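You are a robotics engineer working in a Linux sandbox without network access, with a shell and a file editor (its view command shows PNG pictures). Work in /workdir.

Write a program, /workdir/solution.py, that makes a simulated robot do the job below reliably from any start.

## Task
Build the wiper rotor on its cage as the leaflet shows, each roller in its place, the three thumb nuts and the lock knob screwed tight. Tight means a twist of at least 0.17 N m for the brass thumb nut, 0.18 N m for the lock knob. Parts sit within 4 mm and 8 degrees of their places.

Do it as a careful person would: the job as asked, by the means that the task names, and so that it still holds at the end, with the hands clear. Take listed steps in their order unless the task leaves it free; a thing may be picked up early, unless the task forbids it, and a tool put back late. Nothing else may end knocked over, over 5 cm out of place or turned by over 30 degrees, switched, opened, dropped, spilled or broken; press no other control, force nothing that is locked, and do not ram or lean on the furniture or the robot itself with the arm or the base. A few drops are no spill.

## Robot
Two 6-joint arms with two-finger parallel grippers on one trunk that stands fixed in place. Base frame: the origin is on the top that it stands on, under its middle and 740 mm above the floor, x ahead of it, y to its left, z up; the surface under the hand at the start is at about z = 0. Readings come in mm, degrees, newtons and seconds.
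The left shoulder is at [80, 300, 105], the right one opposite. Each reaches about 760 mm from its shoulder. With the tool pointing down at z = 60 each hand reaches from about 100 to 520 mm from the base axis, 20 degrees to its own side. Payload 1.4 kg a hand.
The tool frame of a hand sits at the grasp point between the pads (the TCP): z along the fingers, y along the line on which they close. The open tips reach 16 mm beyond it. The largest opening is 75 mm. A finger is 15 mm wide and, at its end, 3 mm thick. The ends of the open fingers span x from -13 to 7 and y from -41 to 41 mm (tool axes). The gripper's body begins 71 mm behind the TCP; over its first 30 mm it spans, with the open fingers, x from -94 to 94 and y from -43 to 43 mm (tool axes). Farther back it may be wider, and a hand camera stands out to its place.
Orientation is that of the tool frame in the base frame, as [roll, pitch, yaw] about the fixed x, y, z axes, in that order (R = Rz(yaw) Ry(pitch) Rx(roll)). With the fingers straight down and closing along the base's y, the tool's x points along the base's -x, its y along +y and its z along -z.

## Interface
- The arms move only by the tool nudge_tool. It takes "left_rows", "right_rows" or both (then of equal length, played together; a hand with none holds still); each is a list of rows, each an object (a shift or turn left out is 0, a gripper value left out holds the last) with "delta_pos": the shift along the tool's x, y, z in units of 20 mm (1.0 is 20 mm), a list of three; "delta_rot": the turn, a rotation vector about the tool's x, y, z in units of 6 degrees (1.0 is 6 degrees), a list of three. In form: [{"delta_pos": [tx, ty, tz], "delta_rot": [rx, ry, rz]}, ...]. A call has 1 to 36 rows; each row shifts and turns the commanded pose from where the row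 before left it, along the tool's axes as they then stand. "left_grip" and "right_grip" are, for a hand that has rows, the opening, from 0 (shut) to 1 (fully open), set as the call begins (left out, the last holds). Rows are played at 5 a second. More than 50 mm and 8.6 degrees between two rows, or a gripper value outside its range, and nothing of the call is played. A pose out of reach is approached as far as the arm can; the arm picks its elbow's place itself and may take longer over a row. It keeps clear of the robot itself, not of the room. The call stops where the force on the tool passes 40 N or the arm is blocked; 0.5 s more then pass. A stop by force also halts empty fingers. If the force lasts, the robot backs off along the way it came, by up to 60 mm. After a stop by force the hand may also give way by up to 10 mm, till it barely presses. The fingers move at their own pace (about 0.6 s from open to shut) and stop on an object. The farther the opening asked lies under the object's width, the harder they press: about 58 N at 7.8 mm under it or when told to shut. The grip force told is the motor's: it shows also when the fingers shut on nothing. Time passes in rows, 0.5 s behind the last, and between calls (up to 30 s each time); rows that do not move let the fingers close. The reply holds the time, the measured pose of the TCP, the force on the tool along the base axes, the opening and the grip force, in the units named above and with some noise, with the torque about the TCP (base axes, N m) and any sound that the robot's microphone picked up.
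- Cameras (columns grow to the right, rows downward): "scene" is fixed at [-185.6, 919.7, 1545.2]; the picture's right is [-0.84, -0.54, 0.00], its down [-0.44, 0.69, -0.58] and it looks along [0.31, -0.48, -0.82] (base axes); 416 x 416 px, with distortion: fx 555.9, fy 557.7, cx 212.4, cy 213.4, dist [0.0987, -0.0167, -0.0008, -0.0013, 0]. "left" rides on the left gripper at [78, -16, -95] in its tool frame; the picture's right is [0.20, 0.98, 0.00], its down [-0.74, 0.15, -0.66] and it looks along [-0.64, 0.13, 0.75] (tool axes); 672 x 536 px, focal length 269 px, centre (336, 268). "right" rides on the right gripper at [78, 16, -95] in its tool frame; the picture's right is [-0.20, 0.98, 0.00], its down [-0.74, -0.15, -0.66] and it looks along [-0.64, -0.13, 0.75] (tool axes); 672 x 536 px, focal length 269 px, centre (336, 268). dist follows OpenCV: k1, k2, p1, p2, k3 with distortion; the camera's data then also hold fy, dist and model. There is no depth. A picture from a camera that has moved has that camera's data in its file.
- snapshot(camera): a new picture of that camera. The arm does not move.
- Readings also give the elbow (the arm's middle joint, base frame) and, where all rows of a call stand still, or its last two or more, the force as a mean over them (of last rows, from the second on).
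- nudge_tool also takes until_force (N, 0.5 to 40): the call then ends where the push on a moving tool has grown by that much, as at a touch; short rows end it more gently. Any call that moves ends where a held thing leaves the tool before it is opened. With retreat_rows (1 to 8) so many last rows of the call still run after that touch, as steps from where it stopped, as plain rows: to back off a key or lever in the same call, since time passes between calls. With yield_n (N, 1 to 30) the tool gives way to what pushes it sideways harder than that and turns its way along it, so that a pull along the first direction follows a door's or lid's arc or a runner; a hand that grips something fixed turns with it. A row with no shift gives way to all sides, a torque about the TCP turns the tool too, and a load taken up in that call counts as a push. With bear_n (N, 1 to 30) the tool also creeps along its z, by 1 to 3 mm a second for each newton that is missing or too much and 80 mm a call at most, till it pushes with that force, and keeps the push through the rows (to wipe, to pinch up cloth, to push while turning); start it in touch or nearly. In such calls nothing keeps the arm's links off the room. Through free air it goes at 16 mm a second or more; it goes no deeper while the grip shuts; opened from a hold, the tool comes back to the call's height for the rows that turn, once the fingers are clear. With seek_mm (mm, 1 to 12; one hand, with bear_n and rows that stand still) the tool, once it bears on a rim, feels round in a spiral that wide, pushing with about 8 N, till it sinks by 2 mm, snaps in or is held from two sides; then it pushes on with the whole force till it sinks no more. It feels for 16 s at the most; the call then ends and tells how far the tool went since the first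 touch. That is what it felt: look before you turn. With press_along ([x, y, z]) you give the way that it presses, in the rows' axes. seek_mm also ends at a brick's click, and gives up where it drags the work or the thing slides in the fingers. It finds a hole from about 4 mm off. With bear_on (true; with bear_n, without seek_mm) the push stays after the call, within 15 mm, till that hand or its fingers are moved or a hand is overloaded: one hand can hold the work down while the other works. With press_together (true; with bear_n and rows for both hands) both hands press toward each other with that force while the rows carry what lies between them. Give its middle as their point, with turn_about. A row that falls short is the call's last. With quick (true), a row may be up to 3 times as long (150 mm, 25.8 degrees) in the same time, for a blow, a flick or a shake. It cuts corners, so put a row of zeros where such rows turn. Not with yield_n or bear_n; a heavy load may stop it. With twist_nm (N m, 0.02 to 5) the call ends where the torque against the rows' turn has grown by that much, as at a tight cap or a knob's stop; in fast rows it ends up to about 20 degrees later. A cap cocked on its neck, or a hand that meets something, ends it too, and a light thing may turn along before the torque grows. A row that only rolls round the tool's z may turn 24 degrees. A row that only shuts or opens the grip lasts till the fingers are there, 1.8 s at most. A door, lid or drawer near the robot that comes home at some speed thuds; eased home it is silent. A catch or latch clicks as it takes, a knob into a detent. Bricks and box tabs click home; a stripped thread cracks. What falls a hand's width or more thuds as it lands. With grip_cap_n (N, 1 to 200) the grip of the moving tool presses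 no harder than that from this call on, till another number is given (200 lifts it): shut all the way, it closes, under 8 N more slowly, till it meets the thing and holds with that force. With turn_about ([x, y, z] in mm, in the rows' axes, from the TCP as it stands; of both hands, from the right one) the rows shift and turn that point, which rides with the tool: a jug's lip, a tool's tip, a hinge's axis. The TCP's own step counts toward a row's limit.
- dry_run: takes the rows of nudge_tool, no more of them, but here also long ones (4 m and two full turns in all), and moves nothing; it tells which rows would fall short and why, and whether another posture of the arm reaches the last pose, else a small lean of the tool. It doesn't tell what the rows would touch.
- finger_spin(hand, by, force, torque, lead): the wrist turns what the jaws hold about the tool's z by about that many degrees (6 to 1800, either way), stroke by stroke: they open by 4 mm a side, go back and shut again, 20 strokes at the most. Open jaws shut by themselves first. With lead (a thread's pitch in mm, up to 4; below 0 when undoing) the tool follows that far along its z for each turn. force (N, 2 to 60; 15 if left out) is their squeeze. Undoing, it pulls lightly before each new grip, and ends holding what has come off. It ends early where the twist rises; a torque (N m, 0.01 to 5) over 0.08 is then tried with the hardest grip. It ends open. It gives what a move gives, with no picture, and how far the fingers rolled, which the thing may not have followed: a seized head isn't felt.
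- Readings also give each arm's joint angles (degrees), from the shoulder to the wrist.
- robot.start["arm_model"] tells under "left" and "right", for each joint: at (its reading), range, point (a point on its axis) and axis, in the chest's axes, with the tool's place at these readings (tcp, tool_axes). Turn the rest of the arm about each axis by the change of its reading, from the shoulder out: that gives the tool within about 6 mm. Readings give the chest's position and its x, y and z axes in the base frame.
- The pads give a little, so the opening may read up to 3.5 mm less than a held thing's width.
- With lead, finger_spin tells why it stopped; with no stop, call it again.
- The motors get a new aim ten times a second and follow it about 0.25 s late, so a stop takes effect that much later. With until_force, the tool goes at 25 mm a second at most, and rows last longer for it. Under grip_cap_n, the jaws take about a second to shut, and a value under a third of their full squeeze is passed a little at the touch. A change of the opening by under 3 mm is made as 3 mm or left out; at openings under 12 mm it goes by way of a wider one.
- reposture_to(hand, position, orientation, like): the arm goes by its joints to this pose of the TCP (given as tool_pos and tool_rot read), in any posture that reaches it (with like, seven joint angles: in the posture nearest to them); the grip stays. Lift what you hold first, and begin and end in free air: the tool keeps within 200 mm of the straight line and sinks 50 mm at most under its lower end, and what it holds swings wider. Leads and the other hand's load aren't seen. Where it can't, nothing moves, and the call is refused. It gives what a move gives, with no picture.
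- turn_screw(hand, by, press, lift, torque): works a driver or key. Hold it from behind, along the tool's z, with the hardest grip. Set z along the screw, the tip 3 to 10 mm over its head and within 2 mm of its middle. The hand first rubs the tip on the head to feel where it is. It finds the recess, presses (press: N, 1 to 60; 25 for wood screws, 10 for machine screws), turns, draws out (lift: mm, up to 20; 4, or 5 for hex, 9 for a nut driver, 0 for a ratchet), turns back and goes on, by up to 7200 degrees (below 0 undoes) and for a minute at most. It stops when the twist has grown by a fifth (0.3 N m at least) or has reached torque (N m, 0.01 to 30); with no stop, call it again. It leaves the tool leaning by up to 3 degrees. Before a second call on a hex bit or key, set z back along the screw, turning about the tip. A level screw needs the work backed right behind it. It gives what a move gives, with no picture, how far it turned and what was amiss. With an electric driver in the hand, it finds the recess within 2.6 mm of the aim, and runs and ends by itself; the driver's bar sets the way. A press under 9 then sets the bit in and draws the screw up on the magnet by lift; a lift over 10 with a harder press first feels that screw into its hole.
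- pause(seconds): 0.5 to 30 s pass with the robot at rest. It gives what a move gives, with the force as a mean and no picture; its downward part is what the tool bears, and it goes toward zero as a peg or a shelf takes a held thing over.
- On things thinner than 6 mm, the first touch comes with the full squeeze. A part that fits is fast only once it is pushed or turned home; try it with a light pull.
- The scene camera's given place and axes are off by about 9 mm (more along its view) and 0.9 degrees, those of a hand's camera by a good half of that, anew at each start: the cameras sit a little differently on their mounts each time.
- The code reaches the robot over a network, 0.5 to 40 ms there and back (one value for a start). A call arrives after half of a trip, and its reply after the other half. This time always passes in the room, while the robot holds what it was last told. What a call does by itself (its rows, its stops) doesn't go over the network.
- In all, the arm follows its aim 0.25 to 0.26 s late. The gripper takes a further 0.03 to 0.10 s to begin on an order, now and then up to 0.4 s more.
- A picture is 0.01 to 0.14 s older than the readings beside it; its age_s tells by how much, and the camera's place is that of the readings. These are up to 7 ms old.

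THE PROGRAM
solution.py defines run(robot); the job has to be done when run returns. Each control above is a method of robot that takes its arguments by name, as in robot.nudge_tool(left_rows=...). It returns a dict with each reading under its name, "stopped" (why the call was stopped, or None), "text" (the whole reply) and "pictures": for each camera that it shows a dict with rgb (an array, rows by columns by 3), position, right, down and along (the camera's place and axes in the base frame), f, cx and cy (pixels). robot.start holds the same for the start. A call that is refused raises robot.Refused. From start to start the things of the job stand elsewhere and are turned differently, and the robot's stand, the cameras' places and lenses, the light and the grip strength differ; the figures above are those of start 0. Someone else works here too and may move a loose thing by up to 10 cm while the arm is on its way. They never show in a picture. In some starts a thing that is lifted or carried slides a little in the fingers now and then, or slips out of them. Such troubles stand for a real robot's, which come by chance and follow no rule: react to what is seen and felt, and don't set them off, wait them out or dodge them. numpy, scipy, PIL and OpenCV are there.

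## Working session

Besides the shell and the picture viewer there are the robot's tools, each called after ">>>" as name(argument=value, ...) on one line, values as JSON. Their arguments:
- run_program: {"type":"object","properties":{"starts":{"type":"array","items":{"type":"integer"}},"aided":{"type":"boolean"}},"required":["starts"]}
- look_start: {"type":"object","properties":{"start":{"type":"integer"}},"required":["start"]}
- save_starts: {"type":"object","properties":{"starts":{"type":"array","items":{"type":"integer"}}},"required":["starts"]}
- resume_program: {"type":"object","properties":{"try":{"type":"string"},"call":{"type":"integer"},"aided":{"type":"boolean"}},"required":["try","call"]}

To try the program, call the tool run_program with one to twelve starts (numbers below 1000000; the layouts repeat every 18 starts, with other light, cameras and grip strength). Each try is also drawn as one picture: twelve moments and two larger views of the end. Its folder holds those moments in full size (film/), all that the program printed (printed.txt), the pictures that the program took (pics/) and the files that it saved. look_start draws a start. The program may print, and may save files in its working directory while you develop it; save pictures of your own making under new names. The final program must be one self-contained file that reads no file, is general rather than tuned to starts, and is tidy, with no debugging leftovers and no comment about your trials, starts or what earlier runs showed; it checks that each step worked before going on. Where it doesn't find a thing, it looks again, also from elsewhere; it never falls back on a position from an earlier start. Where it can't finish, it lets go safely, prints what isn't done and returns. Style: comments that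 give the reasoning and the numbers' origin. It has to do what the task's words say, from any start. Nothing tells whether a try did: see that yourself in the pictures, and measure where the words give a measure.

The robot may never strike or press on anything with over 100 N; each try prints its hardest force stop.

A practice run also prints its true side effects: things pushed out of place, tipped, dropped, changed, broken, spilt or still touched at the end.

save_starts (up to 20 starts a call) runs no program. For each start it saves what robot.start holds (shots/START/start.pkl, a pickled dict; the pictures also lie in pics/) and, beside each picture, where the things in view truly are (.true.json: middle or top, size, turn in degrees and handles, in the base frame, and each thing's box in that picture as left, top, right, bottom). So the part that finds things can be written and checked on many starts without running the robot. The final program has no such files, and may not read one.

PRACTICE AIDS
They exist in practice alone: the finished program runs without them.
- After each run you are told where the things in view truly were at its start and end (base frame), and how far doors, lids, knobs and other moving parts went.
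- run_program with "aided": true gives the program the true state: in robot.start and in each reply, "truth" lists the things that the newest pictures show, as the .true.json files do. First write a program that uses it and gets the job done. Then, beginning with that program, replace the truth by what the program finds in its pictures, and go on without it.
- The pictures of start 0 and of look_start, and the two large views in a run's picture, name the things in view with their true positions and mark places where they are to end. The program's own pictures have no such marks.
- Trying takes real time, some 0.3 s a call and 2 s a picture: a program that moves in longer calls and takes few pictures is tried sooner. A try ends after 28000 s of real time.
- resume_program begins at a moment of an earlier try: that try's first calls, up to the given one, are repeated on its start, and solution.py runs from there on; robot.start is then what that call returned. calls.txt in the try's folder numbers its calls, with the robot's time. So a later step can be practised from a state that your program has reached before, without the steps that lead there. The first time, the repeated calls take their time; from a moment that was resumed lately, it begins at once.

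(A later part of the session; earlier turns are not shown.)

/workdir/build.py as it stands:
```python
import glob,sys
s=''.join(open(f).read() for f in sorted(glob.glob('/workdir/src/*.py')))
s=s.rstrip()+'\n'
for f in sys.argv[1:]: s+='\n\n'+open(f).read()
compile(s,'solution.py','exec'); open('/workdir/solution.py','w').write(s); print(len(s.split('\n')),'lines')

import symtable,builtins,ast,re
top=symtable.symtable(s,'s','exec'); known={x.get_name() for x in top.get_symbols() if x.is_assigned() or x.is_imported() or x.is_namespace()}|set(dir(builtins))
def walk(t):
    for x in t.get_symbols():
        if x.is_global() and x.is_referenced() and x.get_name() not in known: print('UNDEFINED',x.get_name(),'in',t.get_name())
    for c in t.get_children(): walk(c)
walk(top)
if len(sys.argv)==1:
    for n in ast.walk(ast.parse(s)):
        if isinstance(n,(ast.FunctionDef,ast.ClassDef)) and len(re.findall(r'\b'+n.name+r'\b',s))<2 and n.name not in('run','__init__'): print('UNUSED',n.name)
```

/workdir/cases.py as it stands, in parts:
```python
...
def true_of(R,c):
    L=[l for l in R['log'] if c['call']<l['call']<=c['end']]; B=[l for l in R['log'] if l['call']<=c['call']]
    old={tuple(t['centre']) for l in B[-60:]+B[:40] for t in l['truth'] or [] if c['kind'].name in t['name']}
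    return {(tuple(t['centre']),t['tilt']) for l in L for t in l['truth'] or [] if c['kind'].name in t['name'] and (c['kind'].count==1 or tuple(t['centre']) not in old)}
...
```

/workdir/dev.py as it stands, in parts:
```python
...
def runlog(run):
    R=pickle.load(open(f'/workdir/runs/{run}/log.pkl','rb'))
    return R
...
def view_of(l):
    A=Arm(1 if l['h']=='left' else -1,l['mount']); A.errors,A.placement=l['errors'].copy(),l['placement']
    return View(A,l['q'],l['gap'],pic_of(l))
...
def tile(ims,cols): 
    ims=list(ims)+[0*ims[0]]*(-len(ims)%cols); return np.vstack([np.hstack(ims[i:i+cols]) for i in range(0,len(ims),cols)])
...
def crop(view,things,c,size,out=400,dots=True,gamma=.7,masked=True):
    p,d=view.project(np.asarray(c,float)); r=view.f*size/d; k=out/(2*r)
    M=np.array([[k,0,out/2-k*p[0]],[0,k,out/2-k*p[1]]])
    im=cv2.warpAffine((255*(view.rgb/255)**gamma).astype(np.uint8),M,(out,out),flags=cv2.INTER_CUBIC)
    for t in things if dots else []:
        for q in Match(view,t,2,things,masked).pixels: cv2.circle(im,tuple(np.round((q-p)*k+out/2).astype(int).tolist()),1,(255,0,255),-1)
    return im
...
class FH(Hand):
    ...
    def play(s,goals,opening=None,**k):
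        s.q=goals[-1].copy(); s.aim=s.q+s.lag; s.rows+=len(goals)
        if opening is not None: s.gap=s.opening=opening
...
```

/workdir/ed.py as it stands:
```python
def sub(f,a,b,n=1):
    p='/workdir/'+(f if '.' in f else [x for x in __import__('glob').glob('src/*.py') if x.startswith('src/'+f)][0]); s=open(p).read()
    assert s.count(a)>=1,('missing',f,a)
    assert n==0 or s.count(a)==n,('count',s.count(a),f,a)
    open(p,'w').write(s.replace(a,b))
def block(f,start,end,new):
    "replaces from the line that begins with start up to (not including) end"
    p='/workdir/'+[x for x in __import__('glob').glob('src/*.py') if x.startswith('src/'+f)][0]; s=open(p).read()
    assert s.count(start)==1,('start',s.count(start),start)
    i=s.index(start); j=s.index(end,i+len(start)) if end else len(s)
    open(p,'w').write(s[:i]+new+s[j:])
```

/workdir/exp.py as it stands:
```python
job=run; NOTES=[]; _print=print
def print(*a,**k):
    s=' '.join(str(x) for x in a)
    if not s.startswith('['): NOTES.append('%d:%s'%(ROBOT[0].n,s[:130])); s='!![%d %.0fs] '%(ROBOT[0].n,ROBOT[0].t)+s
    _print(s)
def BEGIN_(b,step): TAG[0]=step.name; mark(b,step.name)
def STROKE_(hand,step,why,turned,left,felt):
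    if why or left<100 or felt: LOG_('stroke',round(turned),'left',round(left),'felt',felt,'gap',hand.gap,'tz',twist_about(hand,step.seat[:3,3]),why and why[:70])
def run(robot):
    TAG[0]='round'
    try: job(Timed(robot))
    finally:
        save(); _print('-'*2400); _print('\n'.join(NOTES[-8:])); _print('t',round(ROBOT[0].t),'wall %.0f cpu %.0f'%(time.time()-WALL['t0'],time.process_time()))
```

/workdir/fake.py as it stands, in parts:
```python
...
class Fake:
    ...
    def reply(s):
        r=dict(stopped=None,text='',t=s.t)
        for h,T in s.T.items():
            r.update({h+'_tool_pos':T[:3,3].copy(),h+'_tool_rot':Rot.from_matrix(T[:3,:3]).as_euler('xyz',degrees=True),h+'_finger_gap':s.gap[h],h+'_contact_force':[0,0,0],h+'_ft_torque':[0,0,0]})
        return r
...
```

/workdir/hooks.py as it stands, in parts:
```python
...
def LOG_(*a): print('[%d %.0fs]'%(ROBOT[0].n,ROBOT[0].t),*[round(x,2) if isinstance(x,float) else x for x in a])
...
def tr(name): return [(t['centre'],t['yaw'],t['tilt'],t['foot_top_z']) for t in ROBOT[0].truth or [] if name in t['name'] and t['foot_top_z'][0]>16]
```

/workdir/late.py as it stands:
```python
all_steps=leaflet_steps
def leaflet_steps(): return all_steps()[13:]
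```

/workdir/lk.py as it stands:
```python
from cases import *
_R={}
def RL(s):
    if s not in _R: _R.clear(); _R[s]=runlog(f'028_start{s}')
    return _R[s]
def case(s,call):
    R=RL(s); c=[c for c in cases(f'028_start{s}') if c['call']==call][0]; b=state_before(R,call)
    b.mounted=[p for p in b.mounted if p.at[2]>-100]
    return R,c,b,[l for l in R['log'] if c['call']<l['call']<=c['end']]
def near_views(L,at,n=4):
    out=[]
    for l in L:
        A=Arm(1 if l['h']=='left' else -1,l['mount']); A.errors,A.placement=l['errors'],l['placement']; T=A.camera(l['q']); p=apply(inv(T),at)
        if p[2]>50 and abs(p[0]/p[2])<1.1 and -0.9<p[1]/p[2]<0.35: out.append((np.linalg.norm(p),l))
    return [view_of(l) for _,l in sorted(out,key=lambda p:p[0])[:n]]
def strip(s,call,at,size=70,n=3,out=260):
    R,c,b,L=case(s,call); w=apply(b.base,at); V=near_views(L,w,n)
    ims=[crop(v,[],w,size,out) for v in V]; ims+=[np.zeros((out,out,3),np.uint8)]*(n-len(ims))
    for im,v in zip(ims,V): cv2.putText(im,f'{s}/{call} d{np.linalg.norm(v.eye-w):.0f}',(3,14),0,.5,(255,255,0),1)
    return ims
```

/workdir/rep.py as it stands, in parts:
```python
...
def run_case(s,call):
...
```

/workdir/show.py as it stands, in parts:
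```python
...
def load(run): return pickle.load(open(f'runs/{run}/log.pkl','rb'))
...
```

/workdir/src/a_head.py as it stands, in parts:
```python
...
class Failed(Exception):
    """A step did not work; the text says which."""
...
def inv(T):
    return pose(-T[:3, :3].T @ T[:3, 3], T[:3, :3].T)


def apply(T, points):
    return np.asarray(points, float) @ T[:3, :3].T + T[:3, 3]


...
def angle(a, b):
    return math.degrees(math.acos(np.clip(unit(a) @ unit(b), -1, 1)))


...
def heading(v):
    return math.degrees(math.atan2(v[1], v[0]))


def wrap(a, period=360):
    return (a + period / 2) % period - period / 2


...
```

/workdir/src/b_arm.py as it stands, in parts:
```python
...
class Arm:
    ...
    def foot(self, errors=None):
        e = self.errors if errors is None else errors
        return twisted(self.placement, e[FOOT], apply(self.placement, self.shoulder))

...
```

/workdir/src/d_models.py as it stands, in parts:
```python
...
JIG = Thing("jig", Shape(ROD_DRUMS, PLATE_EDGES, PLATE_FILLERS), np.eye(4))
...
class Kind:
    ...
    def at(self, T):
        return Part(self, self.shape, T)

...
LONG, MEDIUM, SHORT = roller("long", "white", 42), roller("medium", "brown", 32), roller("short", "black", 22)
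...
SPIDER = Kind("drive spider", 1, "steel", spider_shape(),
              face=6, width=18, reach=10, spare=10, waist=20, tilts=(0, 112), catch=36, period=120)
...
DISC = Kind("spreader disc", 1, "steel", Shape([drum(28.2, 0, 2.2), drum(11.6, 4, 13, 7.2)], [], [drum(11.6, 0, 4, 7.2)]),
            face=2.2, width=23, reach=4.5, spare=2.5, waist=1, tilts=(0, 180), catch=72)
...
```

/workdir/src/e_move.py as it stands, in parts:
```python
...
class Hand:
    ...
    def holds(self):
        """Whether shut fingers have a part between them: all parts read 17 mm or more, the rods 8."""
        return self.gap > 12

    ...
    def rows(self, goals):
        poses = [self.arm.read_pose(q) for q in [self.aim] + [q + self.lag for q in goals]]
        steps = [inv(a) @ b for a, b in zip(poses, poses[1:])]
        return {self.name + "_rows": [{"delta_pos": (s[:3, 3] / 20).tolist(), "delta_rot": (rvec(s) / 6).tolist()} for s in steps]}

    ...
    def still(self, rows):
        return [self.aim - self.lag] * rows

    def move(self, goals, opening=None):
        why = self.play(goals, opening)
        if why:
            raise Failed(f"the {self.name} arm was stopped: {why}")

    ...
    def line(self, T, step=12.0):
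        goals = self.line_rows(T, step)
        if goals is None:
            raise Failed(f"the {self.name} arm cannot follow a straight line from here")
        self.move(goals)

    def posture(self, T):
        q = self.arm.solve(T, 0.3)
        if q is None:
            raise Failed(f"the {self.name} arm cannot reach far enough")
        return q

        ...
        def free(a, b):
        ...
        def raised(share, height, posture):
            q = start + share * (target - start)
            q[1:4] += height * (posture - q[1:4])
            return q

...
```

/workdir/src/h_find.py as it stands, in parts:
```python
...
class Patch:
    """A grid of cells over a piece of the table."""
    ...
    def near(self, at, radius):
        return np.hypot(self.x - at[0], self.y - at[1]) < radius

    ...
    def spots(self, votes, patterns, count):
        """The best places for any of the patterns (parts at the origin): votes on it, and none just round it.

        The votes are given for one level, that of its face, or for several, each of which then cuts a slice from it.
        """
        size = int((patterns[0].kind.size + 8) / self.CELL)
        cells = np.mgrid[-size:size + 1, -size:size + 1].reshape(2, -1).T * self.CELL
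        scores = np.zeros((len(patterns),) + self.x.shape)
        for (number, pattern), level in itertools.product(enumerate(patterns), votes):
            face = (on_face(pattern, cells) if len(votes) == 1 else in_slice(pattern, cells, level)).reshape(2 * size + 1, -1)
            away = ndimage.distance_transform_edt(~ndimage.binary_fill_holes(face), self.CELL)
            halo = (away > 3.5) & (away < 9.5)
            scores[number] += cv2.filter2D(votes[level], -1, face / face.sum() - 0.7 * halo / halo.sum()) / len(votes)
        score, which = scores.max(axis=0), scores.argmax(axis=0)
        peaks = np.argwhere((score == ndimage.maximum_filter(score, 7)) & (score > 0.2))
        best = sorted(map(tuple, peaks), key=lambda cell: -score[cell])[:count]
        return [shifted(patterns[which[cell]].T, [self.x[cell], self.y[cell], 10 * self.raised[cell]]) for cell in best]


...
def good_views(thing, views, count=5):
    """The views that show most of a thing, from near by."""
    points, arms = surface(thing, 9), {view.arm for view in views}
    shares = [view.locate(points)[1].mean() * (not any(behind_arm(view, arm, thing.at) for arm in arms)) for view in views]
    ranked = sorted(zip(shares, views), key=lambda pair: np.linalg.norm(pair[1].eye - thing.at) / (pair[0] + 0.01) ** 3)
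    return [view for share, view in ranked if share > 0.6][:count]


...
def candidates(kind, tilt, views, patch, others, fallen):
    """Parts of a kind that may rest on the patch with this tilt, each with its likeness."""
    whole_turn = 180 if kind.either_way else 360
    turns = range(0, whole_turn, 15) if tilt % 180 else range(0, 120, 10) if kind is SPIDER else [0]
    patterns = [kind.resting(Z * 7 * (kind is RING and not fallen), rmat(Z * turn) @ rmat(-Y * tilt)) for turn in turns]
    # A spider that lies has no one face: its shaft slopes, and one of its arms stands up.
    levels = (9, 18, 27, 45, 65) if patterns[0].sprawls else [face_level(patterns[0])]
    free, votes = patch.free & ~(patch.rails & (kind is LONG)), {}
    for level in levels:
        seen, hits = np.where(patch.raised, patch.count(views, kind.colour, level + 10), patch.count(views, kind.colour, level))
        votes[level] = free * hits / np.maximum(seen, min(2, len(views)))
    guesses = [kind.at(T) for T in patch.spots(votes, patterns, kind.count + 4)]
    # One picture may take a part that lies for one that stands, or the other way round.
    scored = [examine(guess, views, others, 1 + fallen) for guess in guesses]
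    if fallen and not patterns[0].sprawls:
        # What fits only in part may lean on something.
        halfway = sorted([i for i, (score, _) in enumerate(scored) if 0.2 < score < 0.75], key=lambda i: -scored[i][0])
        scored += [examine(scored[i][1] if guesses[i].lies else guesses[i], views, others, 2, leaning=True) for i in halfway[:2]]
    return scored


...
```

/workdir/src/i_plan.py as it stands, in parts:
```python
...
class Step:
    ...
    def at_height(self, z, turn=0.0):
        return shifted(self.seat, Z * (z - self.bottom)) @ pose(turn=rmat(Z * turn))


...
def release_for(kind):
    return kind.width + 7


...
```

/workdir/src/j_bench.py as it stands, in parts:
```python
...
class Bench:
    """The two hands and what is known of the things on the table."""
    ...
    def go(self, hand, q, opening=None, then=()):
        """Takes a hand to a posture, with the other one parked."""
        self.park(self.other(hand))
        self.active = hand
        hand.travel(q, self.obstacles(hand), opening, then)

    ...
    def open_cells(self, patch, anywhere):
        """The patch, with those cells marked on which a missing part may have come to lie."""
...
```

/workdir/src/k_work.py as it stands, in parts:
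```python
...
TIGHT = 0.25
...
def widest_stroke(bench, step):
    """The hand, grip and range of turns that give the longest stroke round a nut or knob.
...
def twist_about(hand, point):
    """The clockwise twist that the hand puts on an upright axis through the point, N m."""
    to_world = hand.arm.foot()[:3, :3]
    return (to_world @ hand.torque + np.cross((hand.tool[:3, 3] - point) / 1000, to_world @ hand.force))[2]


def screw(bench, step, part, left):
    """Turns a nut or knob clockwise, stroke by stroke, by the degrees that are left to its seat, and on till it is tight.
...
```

View /workdir/v/a.png

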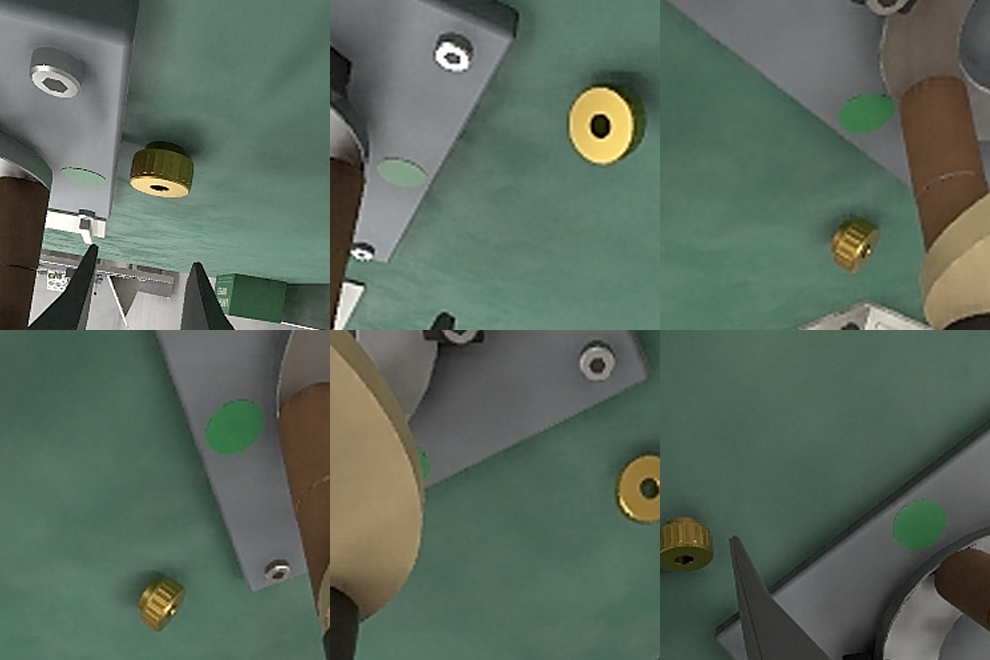

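```bash
cd /workdir; cat > e.py <<'E'
from ed import *
block('k','# A seated nut goes on by some','def widest_stroke','''# A seated nut goes on by some 30 degrees while the twist rises and the fingers begin to slip on it.  In a long
# stroke they would then wander off it, so the last strokes are short, and they add up to well over those 30 degrees.
SHORT_STROKE, OVERRUN = 24, 100


''')
block('k','def screw(bench, step, part, left):',None,'''def screw(bench, step, part, left):
    """Turns a nut or knob clockwise, stroke by stroke, by the degrees that are left to its seat, and on till it is tight.

    Returns whether it has withstood the twist that counts as tight in three strokes.
    """
    hand, grip, low, high = widest_stroke(bench, step)
    middle, z, opening = (low + high) / 2, part.at[2], release_for(step.kind)
    LOG_("stroke", hand.name, low, high, angle(grip[:3, 2], -Z), left)

    def arc(start, end):
        turns = np.linspace(start, end, int(abs(end - start) / 8) + 2)
        return [hand.posture(step.at_height(z, middle + turn) @ grip) for turn in np.r_[start, turns]]

    def turn_now():
        return wrap(heading((inv(step.seat) @ hand.tool @ inv(grip))[:3, 0]) - middle)

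    def long_stroke(half):
        return "torque" in (hand.play(arc(half, -half), 0, twist_nm=TIGHT) or "")

    def short_stroke(half):
        # The twist is greatest just before the fingers slip, so the hand goes in four steps and feels it after each.
        twists, turns = [], np.linspace(half, -half, 5)
        for start, end in zip(turns, turns[1:]):
            hand.move(arc(start, end), 0)
            twists.append(twist_about(hand, part.at))
        LOG_("twists", np.array(twists), hand.reply[hand.name + "_grip_force"])
        return max(twists) > TIGHT

    bench.go(hand, hand.posture(step.at_height(max(z, step.rest - 2) + 16, middle) @ grip), opening + 4)
    felt = 0
    try:
        hand.line(step.at_height(z, middle) @ grip, 5)
        hand.lag = np.zeros(6)
        while left > -(OVERRUN if felt >= 3 else 4 * OVERRUN):
            near_seat = felt or left < 45
            half = (SHORT_STROKE if near_seat else np.clip(left - 20, SHORT_STROKE, high - low)) / 2
            hand.move(arc(turn_now(), half), opening)
            # Over many strokes the command could drift off the stud; booking half of each miss keeps it there.
            hand.aim = (hand.aim + hand.q) / 2
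            resisted = short_stroke(half) if near_seat else long_stroke(half)
            if not hand.holds():
                raise Failed("the fingers lost it")
            turned = max(half - turn_now(), 10)
            left, z = left - turned, max(step.bottom, min(z, part.at[2] - 1) - turned / 360)
            if resisted:
                felt += 1
                # The seat is not where the count has it if it is first felt later, or three times in a row sooner.
                left = 0 if felt == (1 if left < 0 else 3) else left
            elif left > 45:
                felt = 0
            STROKE_(hand, step, None, turned, left, felt)
        return felt >= 3
    finally:
        hand.move(arc(turn_now(), 0), opening)
        hand.line(step.at_height(step.rest + 14, middle) @ grip, 6)


''')
E
python3 e.py; python3 build.py hooks.py exp.py late.py; cat drill.py inject.py
```

```text
2545 lines
UNDEFINED STATE in restore
# ---- development only: drops parts again and again early on their way, and recovers them; nothing is screwed
class TestDrop(Exception): pass
class Done(Exception): pass
DROP={'rng':None,'plan':None,'real':True}
_settle=Hand.settle; _put_on=put_on; _mount=mount; _steps=leaflet_steps
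def settle(self,q,rows=(),opening=None):
    if self.held is not None and DROP['plan'] and len(rows)>8:
        k=min(DROP['plan'],len(rows)-4); DROP['plan']=None
        self.move(list(rows[:k])); why=self.play(list(rows[k:k+3]),self.gap+20); self.play(self.still(3),0)
        T=inv(self.arm.foot())@self.tool
        print('Trouble with the %s: TEST DROP at %s'%(self.held.kind.name,np.round(T[:3,3])))
        raise TestDrop
    return _settle(self,q,rows,opening)
Hand.settle=settle
def put_on(bench,hand,step):
    if DROP['left']>0: DROP['plan']=int(DROP['rng'].integers(3,20)); DROP['left']-=1
    elif not DROP['real']: put_away(bench,hand); raise Done
    try: _put_on(bench,hand,step)
    finally: DROP['plan']=None
def leaflet_steps():
    s=_steps(); return [s[0],s[2],s[6],s[13],s[14],s[15],s[17],s[18],s[19]]
def job(robot):
    b=Bench(robot); b.survey(); ok=True; res=[]
    DROP['rng']=np.random.default_rng(int(abs(sum(robot.start['left_tool_pos'])*1000+sum(robot.start['right_tool_pos'])*10)))
    for step in leaflet_steps():
        BEGIN_(b,step); DROP['left']={SPIDER:2,DISC:2,KNOB:2}.get(step.kind,1); DROP['real']=step.kind is not RING and ok
        for h in b.hands: h.refused=[]
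        while True:
            try:
                part=_mount(b,step); b.mounted.append(step.kind.at(step.at_height(step.rest) if step.threaded else step.seat)); res.append(step.kind.name[:6]+' ok')
            except TestDrop: continue
            except Done:
                res.append(step.kind.name[:6]+' ok-')
                try: b.search(b.active.tool[:3,3])
                except Failed as e: print('after setting down:',e); b.mounted+= [k.at(pose(Z*-500)) for k in b.missing()]
            except Failed as e:
                print('GAVE UP',e); res.append(step.kind.name[:6]+' FAIL(%d left)'%DROP['left']); ok=ok and step.kind not in (SPIDER,DISC,COUPLING)
                try: free_hand(b)
                except Failed: b.active.held=None; b.active.grip(60)
                b.mounted+= [k.at(pose(Z*-500)) for k in b.missing()]
            b.pending=None; break
    NOTES[:]=[', '.join(res)]
# ---- development only: lets go of parts on their way, to practise finding them again
DROP={'rng':None,'plan':None}
_begin=BEGIN_; _settle=Hand.settle
def BEGIN_(b,step):
    _begin(b,step)
    if DROP['rng'] is None: DROP['rng']=np.random.default_rng(int(abs(sum(ROBOT[0].start['left_tool_pos'])*1000+sum(ROBOT[0].start['right_tool_pos'])*10)))
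    r=DROP['rng']; p={RING:.4,SPIDER:.5,NUT:.35,DISC:.6,COUPLING:.6,KNOB:.6}.get(step.kind,.09)
    DROP['plan']=r.random() if r.random()<p else None
def settle(self,q,rows=(),opening=None):
    if self.held is not None and DROP['plan'] is not None and len(rows)>8:
        k=max(1,int(DROP['plan']**1.3*(len(rows)-3))); DROP['plan']=None
        self.move(list(rows[:k])); why=self.play(list(rows[k:k+2]),self.gap+20); self.play(self.still(3),0)
        T=inv(self.arm.foot())@self.tool
        raise Failed('TEST DROP at %s'%np.round(T[:3,3]))
    return _settle(self,q,rows,opening)
Hand.settle=settle
```

```bash
cd /workdir; export OMP_NUM_THREADS=1; cat > t5.py <<'E'
from lk import *
s,call=55,189
R,c,b,L=case(s,call); tr=list(true_of(R,c))
at=np.array(tr[0][0]); w=apply(b.base,at); V=[view_of(l) for l in L[:9]]
b.loose=[p for p in b.loose if p.kind is not SPIDER]
P=b.open_cells(Patch(w-250,w+250),False); print(at,'free',P.free[P.near(w,35)].mean(),'raised',P.raised[P.near(w,35)].mean())
_s=Patch.spots
def spots(self,votes,patterns,count):
    out=_s(self,votes,patterns,12); print([apply(inv(b.base),patterns[0].kind.at(T).middle).round().astype(int).tolist() for T in out]); globals()['VOT']=votes; return out
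Patch.spots=spots
for sc,p in candidates(SPIDER,112,V,P,[JIG]+b.loose+b.mounted,True): print(round(sc,2),apply(inv(b.base),p.middle).round(),round(p.tilt),len(good_views(p,V)))
NV=near_views(L[:9],w,3)
ims=[cv2.resize(np.dstack([255*v,255*v,np.maximum(255*v,80*P.free)]).astype(np.uint8)[::-1,::-1].copy(),(330,330),interpolation=0) for v in VOT.values()]
put(tile(ims+[crop(v,[],w,80,330) for v in NV],4))
E
python3 t5.py
```

```text
[ 396. -167.   19.] free 1.0 raised 1.0
[[358, 81, 33], [517, 77, 23], [348, 42, 33], [405, 27, 33], [345, 15, 33], [357, 21, 33], [333, -30, 33], [312, -23, 33], [380, -183, 33], [372, 18, 33], [391, 57, 33], [360, -27, 33]]
0.33 [352.  61.  27.] 111 4
0.43 [517. 114.  27.] 112 5
0.33 [352.  61.  27.] 111 4
0.38 [421.  18.  28.] 113 5
0.35 [319.  -5.  32.] 112 4
0.36 [369.  26.  34.] 111 4
0.31 [315. -17.  27.] 112 4
0.34 [318. -20.  32.] 114 4
0.65 [ 382. -185.   29.] 108 5
0.38 [369.  27.  34.] 111 4
0.35 [411.  57.  27.] 111 5
0.3 [324. -27.  29.] 112 5
```

View /workdir/v/a.png

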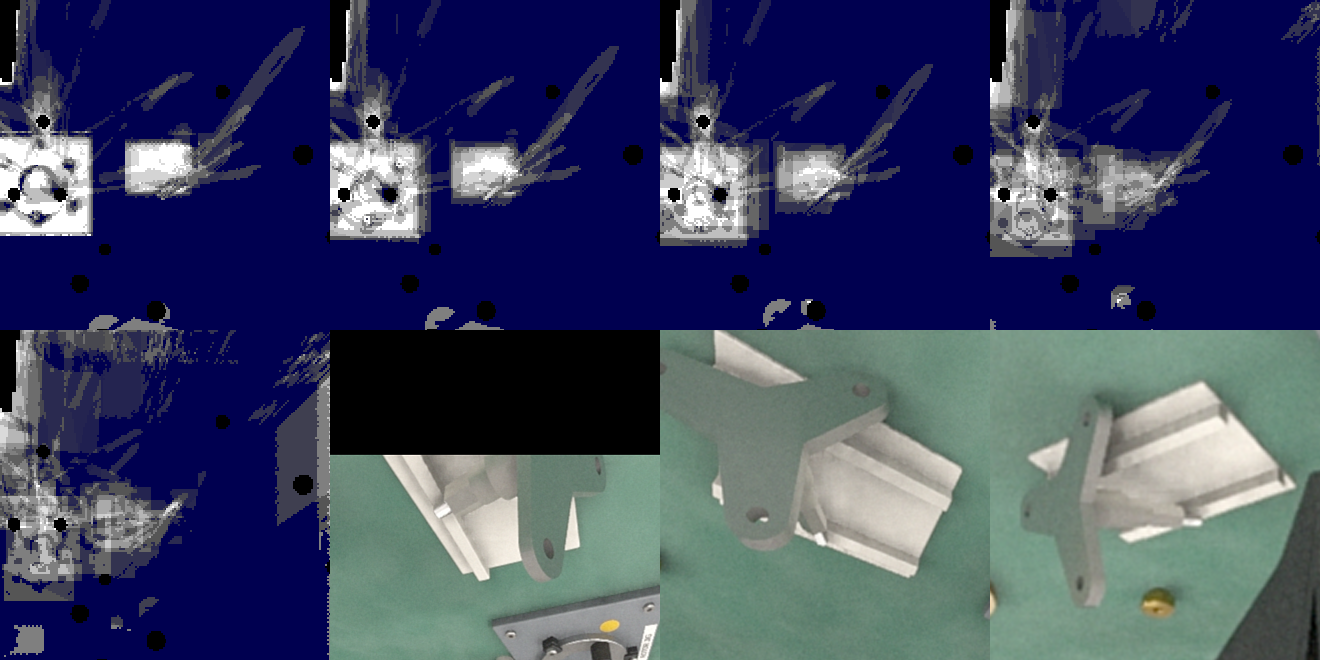

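```bash
cd /workdir; export OMP_NUM_THREADS=1; cat > e.py <<'E'
from ed import *
sub('h',"ndimage.maximum_filter(score, 7))","ndimage.maximum_filter(score, max(7, size - 3)))")
sub('h',"    guesses = [kind.at(T) for T in patch.spots(votes, patterns, kind.count + 4)]\n","""    # The jig is of steel as well, and so yields many false spots for steel parts.
    guesses = [kind.at(T) for T in patch.spots(votes, patterns, kind.count + (9 if fallen and kind.colour == "steel" else 4))]
""")
E
python3 e.py; cat > t5.py <<'E'
from rep import *
s,call=int(sys.argv[1]),int(sys.argv[2])
if len(sys.argv)==3: run_case(s,call); sys.exit()
R,c,b,L=case(s,call); tr=list(true_of(R,c))
at=np.array(tr[0][0]); w=apply(b.base,at); V=[view_of(l) for l in L[:24]]
b.loose=[p for p in b.loose if p.kind is not c['kind']]
P=b.open_cells(Patch(w-250,w+250),False); print(at,'free',P.free[P.near(w,35)].mean(),'raised',P.raised[P.near(w,35)].mean())
for sc,p in candidates(c['kind'],180,V,P,[JIG]+b.loose+b.mounted,True): print(round(sc,2),apply(inv(b.base),p.middle).round(),round(p.tilt),len(good_views(p,V)))
NV=near_views(L,w,4); print([round(np.linalg.norm(v.eye-w)) for v in NV])
put(tile([crop(v,[],w,80,330) for v in NV],4))
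E
python3 t5.py 55 189 & python3 t5.py 57 743 x; wait
```

```text
[143. 111.   7.] free 0.9158878504672897 raised 0.0
0.82 [154. 109.  13.] 180 4
0.38 [ 379. -146.   23.] 180 5
0.2 [393.  81.  22.] 180 5
0.3 [321.  -7.  22.] 180 5
0.34 [384.  25.  22.] 180 5
0.24 [320. -25.  21.] 180 5
0.23 [119.  78.  12.] 180 4
0.23 [322.  77.  22.] 180 5
0.0 [-26. -62.  12.] 180 1
0.19 [386. -33.  22.] 180 5
0.4 [ 365. -147.   17.] 152 5
0.55 [384.  17.  18.] 179 5
[427, 441, 458, 465]
55 189 drive sp LOST 9/22 drive  0.64 [382, -183, 29]t108 gone [] | [396, -167, 19]t106 51s
```

```bash
cd /workdir; export OMP_NUM_THREADS=1; cat > e.py <<'E'
from ed import *
sub('h',"    free, votes = patch.free & ~(patch.rails & (kind is LONG)), {}\n","""    # Wide parts cannot fall between the rods, where the cage's inner rim looks just like the disc.
    free, votes = patch.free & ~(patch.rails & (kind is LONG)) & ~patch.near((0, 0), 40 * (kind.radius > 20)), {}
""")
E
python3 e.py; python3 - <<'E'
from dev import *
fs=[[l for l in runlog(f'029_start{s}')['log'] if l['h']=='left'][0]['pic']['f'] for s in (63,64,68)]; print(fs)
open('drill2.py','w').write('''# ---- development only: the late steps; at most starts parts are dropped early on their way
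CALM=%r
DROP={'rng':None,'plan':None,'left':0}
_settle=Hand.settle; _put_on=put_on; _steps=leaflet_steps; _begin=BEGIN_
def leaflet_steps():
    s=_steps(); return s[13:] if calm() else [s[13],s[14],s[17],s[18],s[19]]
def calm(): return any(abs(ROBOT[0].start['pictures']['left']['f']-f)<1e-3 for f in CALM)
def BEGIN_(b,step):
    _begin(b,step)
    if DROP['rng'] is None: DROP['rng']=np.random.default_rng(int(1000*ROBOT[0].start['pictures']['left']['f']))
    DROP['left']=0 if calm() else {SPIDER:3,DISC:2}.get(step.kind,1)
def settle(self,q,rows=(),opening=None):
    if self.held is not None and DROP['plan'] and len(rows)>8:
        k=min(DROP['plan'],len(rows)-4); DROP['plan']=None
        self.move(list(rows[:k])); why=self.play(list(rows[k:k+3]),self.gap+20); self.play(self.still(3),0)
        raise Failed('TEST DROP at %%s'%%np.round((inv(self.arm.foot())@self.tool)[:3,3]))
    return _settle(self,q,rows,opening)
Hand.settle=settle
def put_on(bench,hand,step):
    if DROP['left']>0: DROP['plan']=int(DROP['rng'].integers(3,13)); DROP['left']-=1
    try: _put_on(bench,hand,step)
    finally: DROP['plan']=None
_search=Bench.search; SEARCHES=[0]
def search(self,near):
    try: _search(self,near)
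    except Lost:
        SEARCHES[0]+=1
        if SEARCHES[0]>1: raise RuntimeError('lost twice')
        raise
Bench.search=search
'''%fs)
E
sed -i "s/_print('-'\*2400)/_print('-'*1500)/" exp.py; python3 build.py hooks.py exp.py drill2.py
```

```text
[269.4, 269.4, 269.4]
2575 lines
UNDEFINED STATE in restore
```

>>> save_starts(starts=[63,64,68])

```text
shots/63: start.pkl, pics/000_scene.true.json, pics/000_right.true.json, pics/000_left.true.json
shots/64: start.pkl, pics/000_scene.true.json, pics/000_right.true.json, pics/000_left.true.json
shots/68: start.pkl, pics/000_scene.true.json, pics/000_right.true.json, pics/000_left.true.json
```

```bash
cd /workdir; python3 - <<'E'
import pickle,re
P=[[float(x) for x in pickle.load(open(f'shots/{s}/start.pkl','rb'))['left_tool_pos']]+[float(x) for x in pickle.load(open(f'shots/{s}/start.pkl','rb'))['right_tool_pos']] for s in (63,64,68)]; print(P)
s=open('drill2.py').read()
s=re.sub(r'CALM=.*','CALM=%r'%P,s)
s=re.sub(r'def calm\(\).*',"def key(): return np.r_[ROBOT[0].start['left_tool_pos'],ROBOT[0].start['right_tool_pos']]\ndef calm(): return any(abs(key()-p).max()<.45 for p in CALM)",s)
s=s.replace("int(1000*ROBOT[0].start['pictures']['left']['f'])","int(abs(key()@[1e1,1e2,1e3,1e4,1e5,1e6]))")
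open('drill2.py','w').write(s)
E
python3 build.py hooks.py exp.py drill2.py; cp -r src old/src_030
```

```text
[[396.6, 296.6, 114.5, 395.2, -296.6, 122.7], [398.1, 296.3, 110.2, 398.1, -296.6, 118.5], [398.1, 296.7, 110.3, 397.2, -296.6, 118.9]]
2576 lines
UNDEFINED STATE in restore
```

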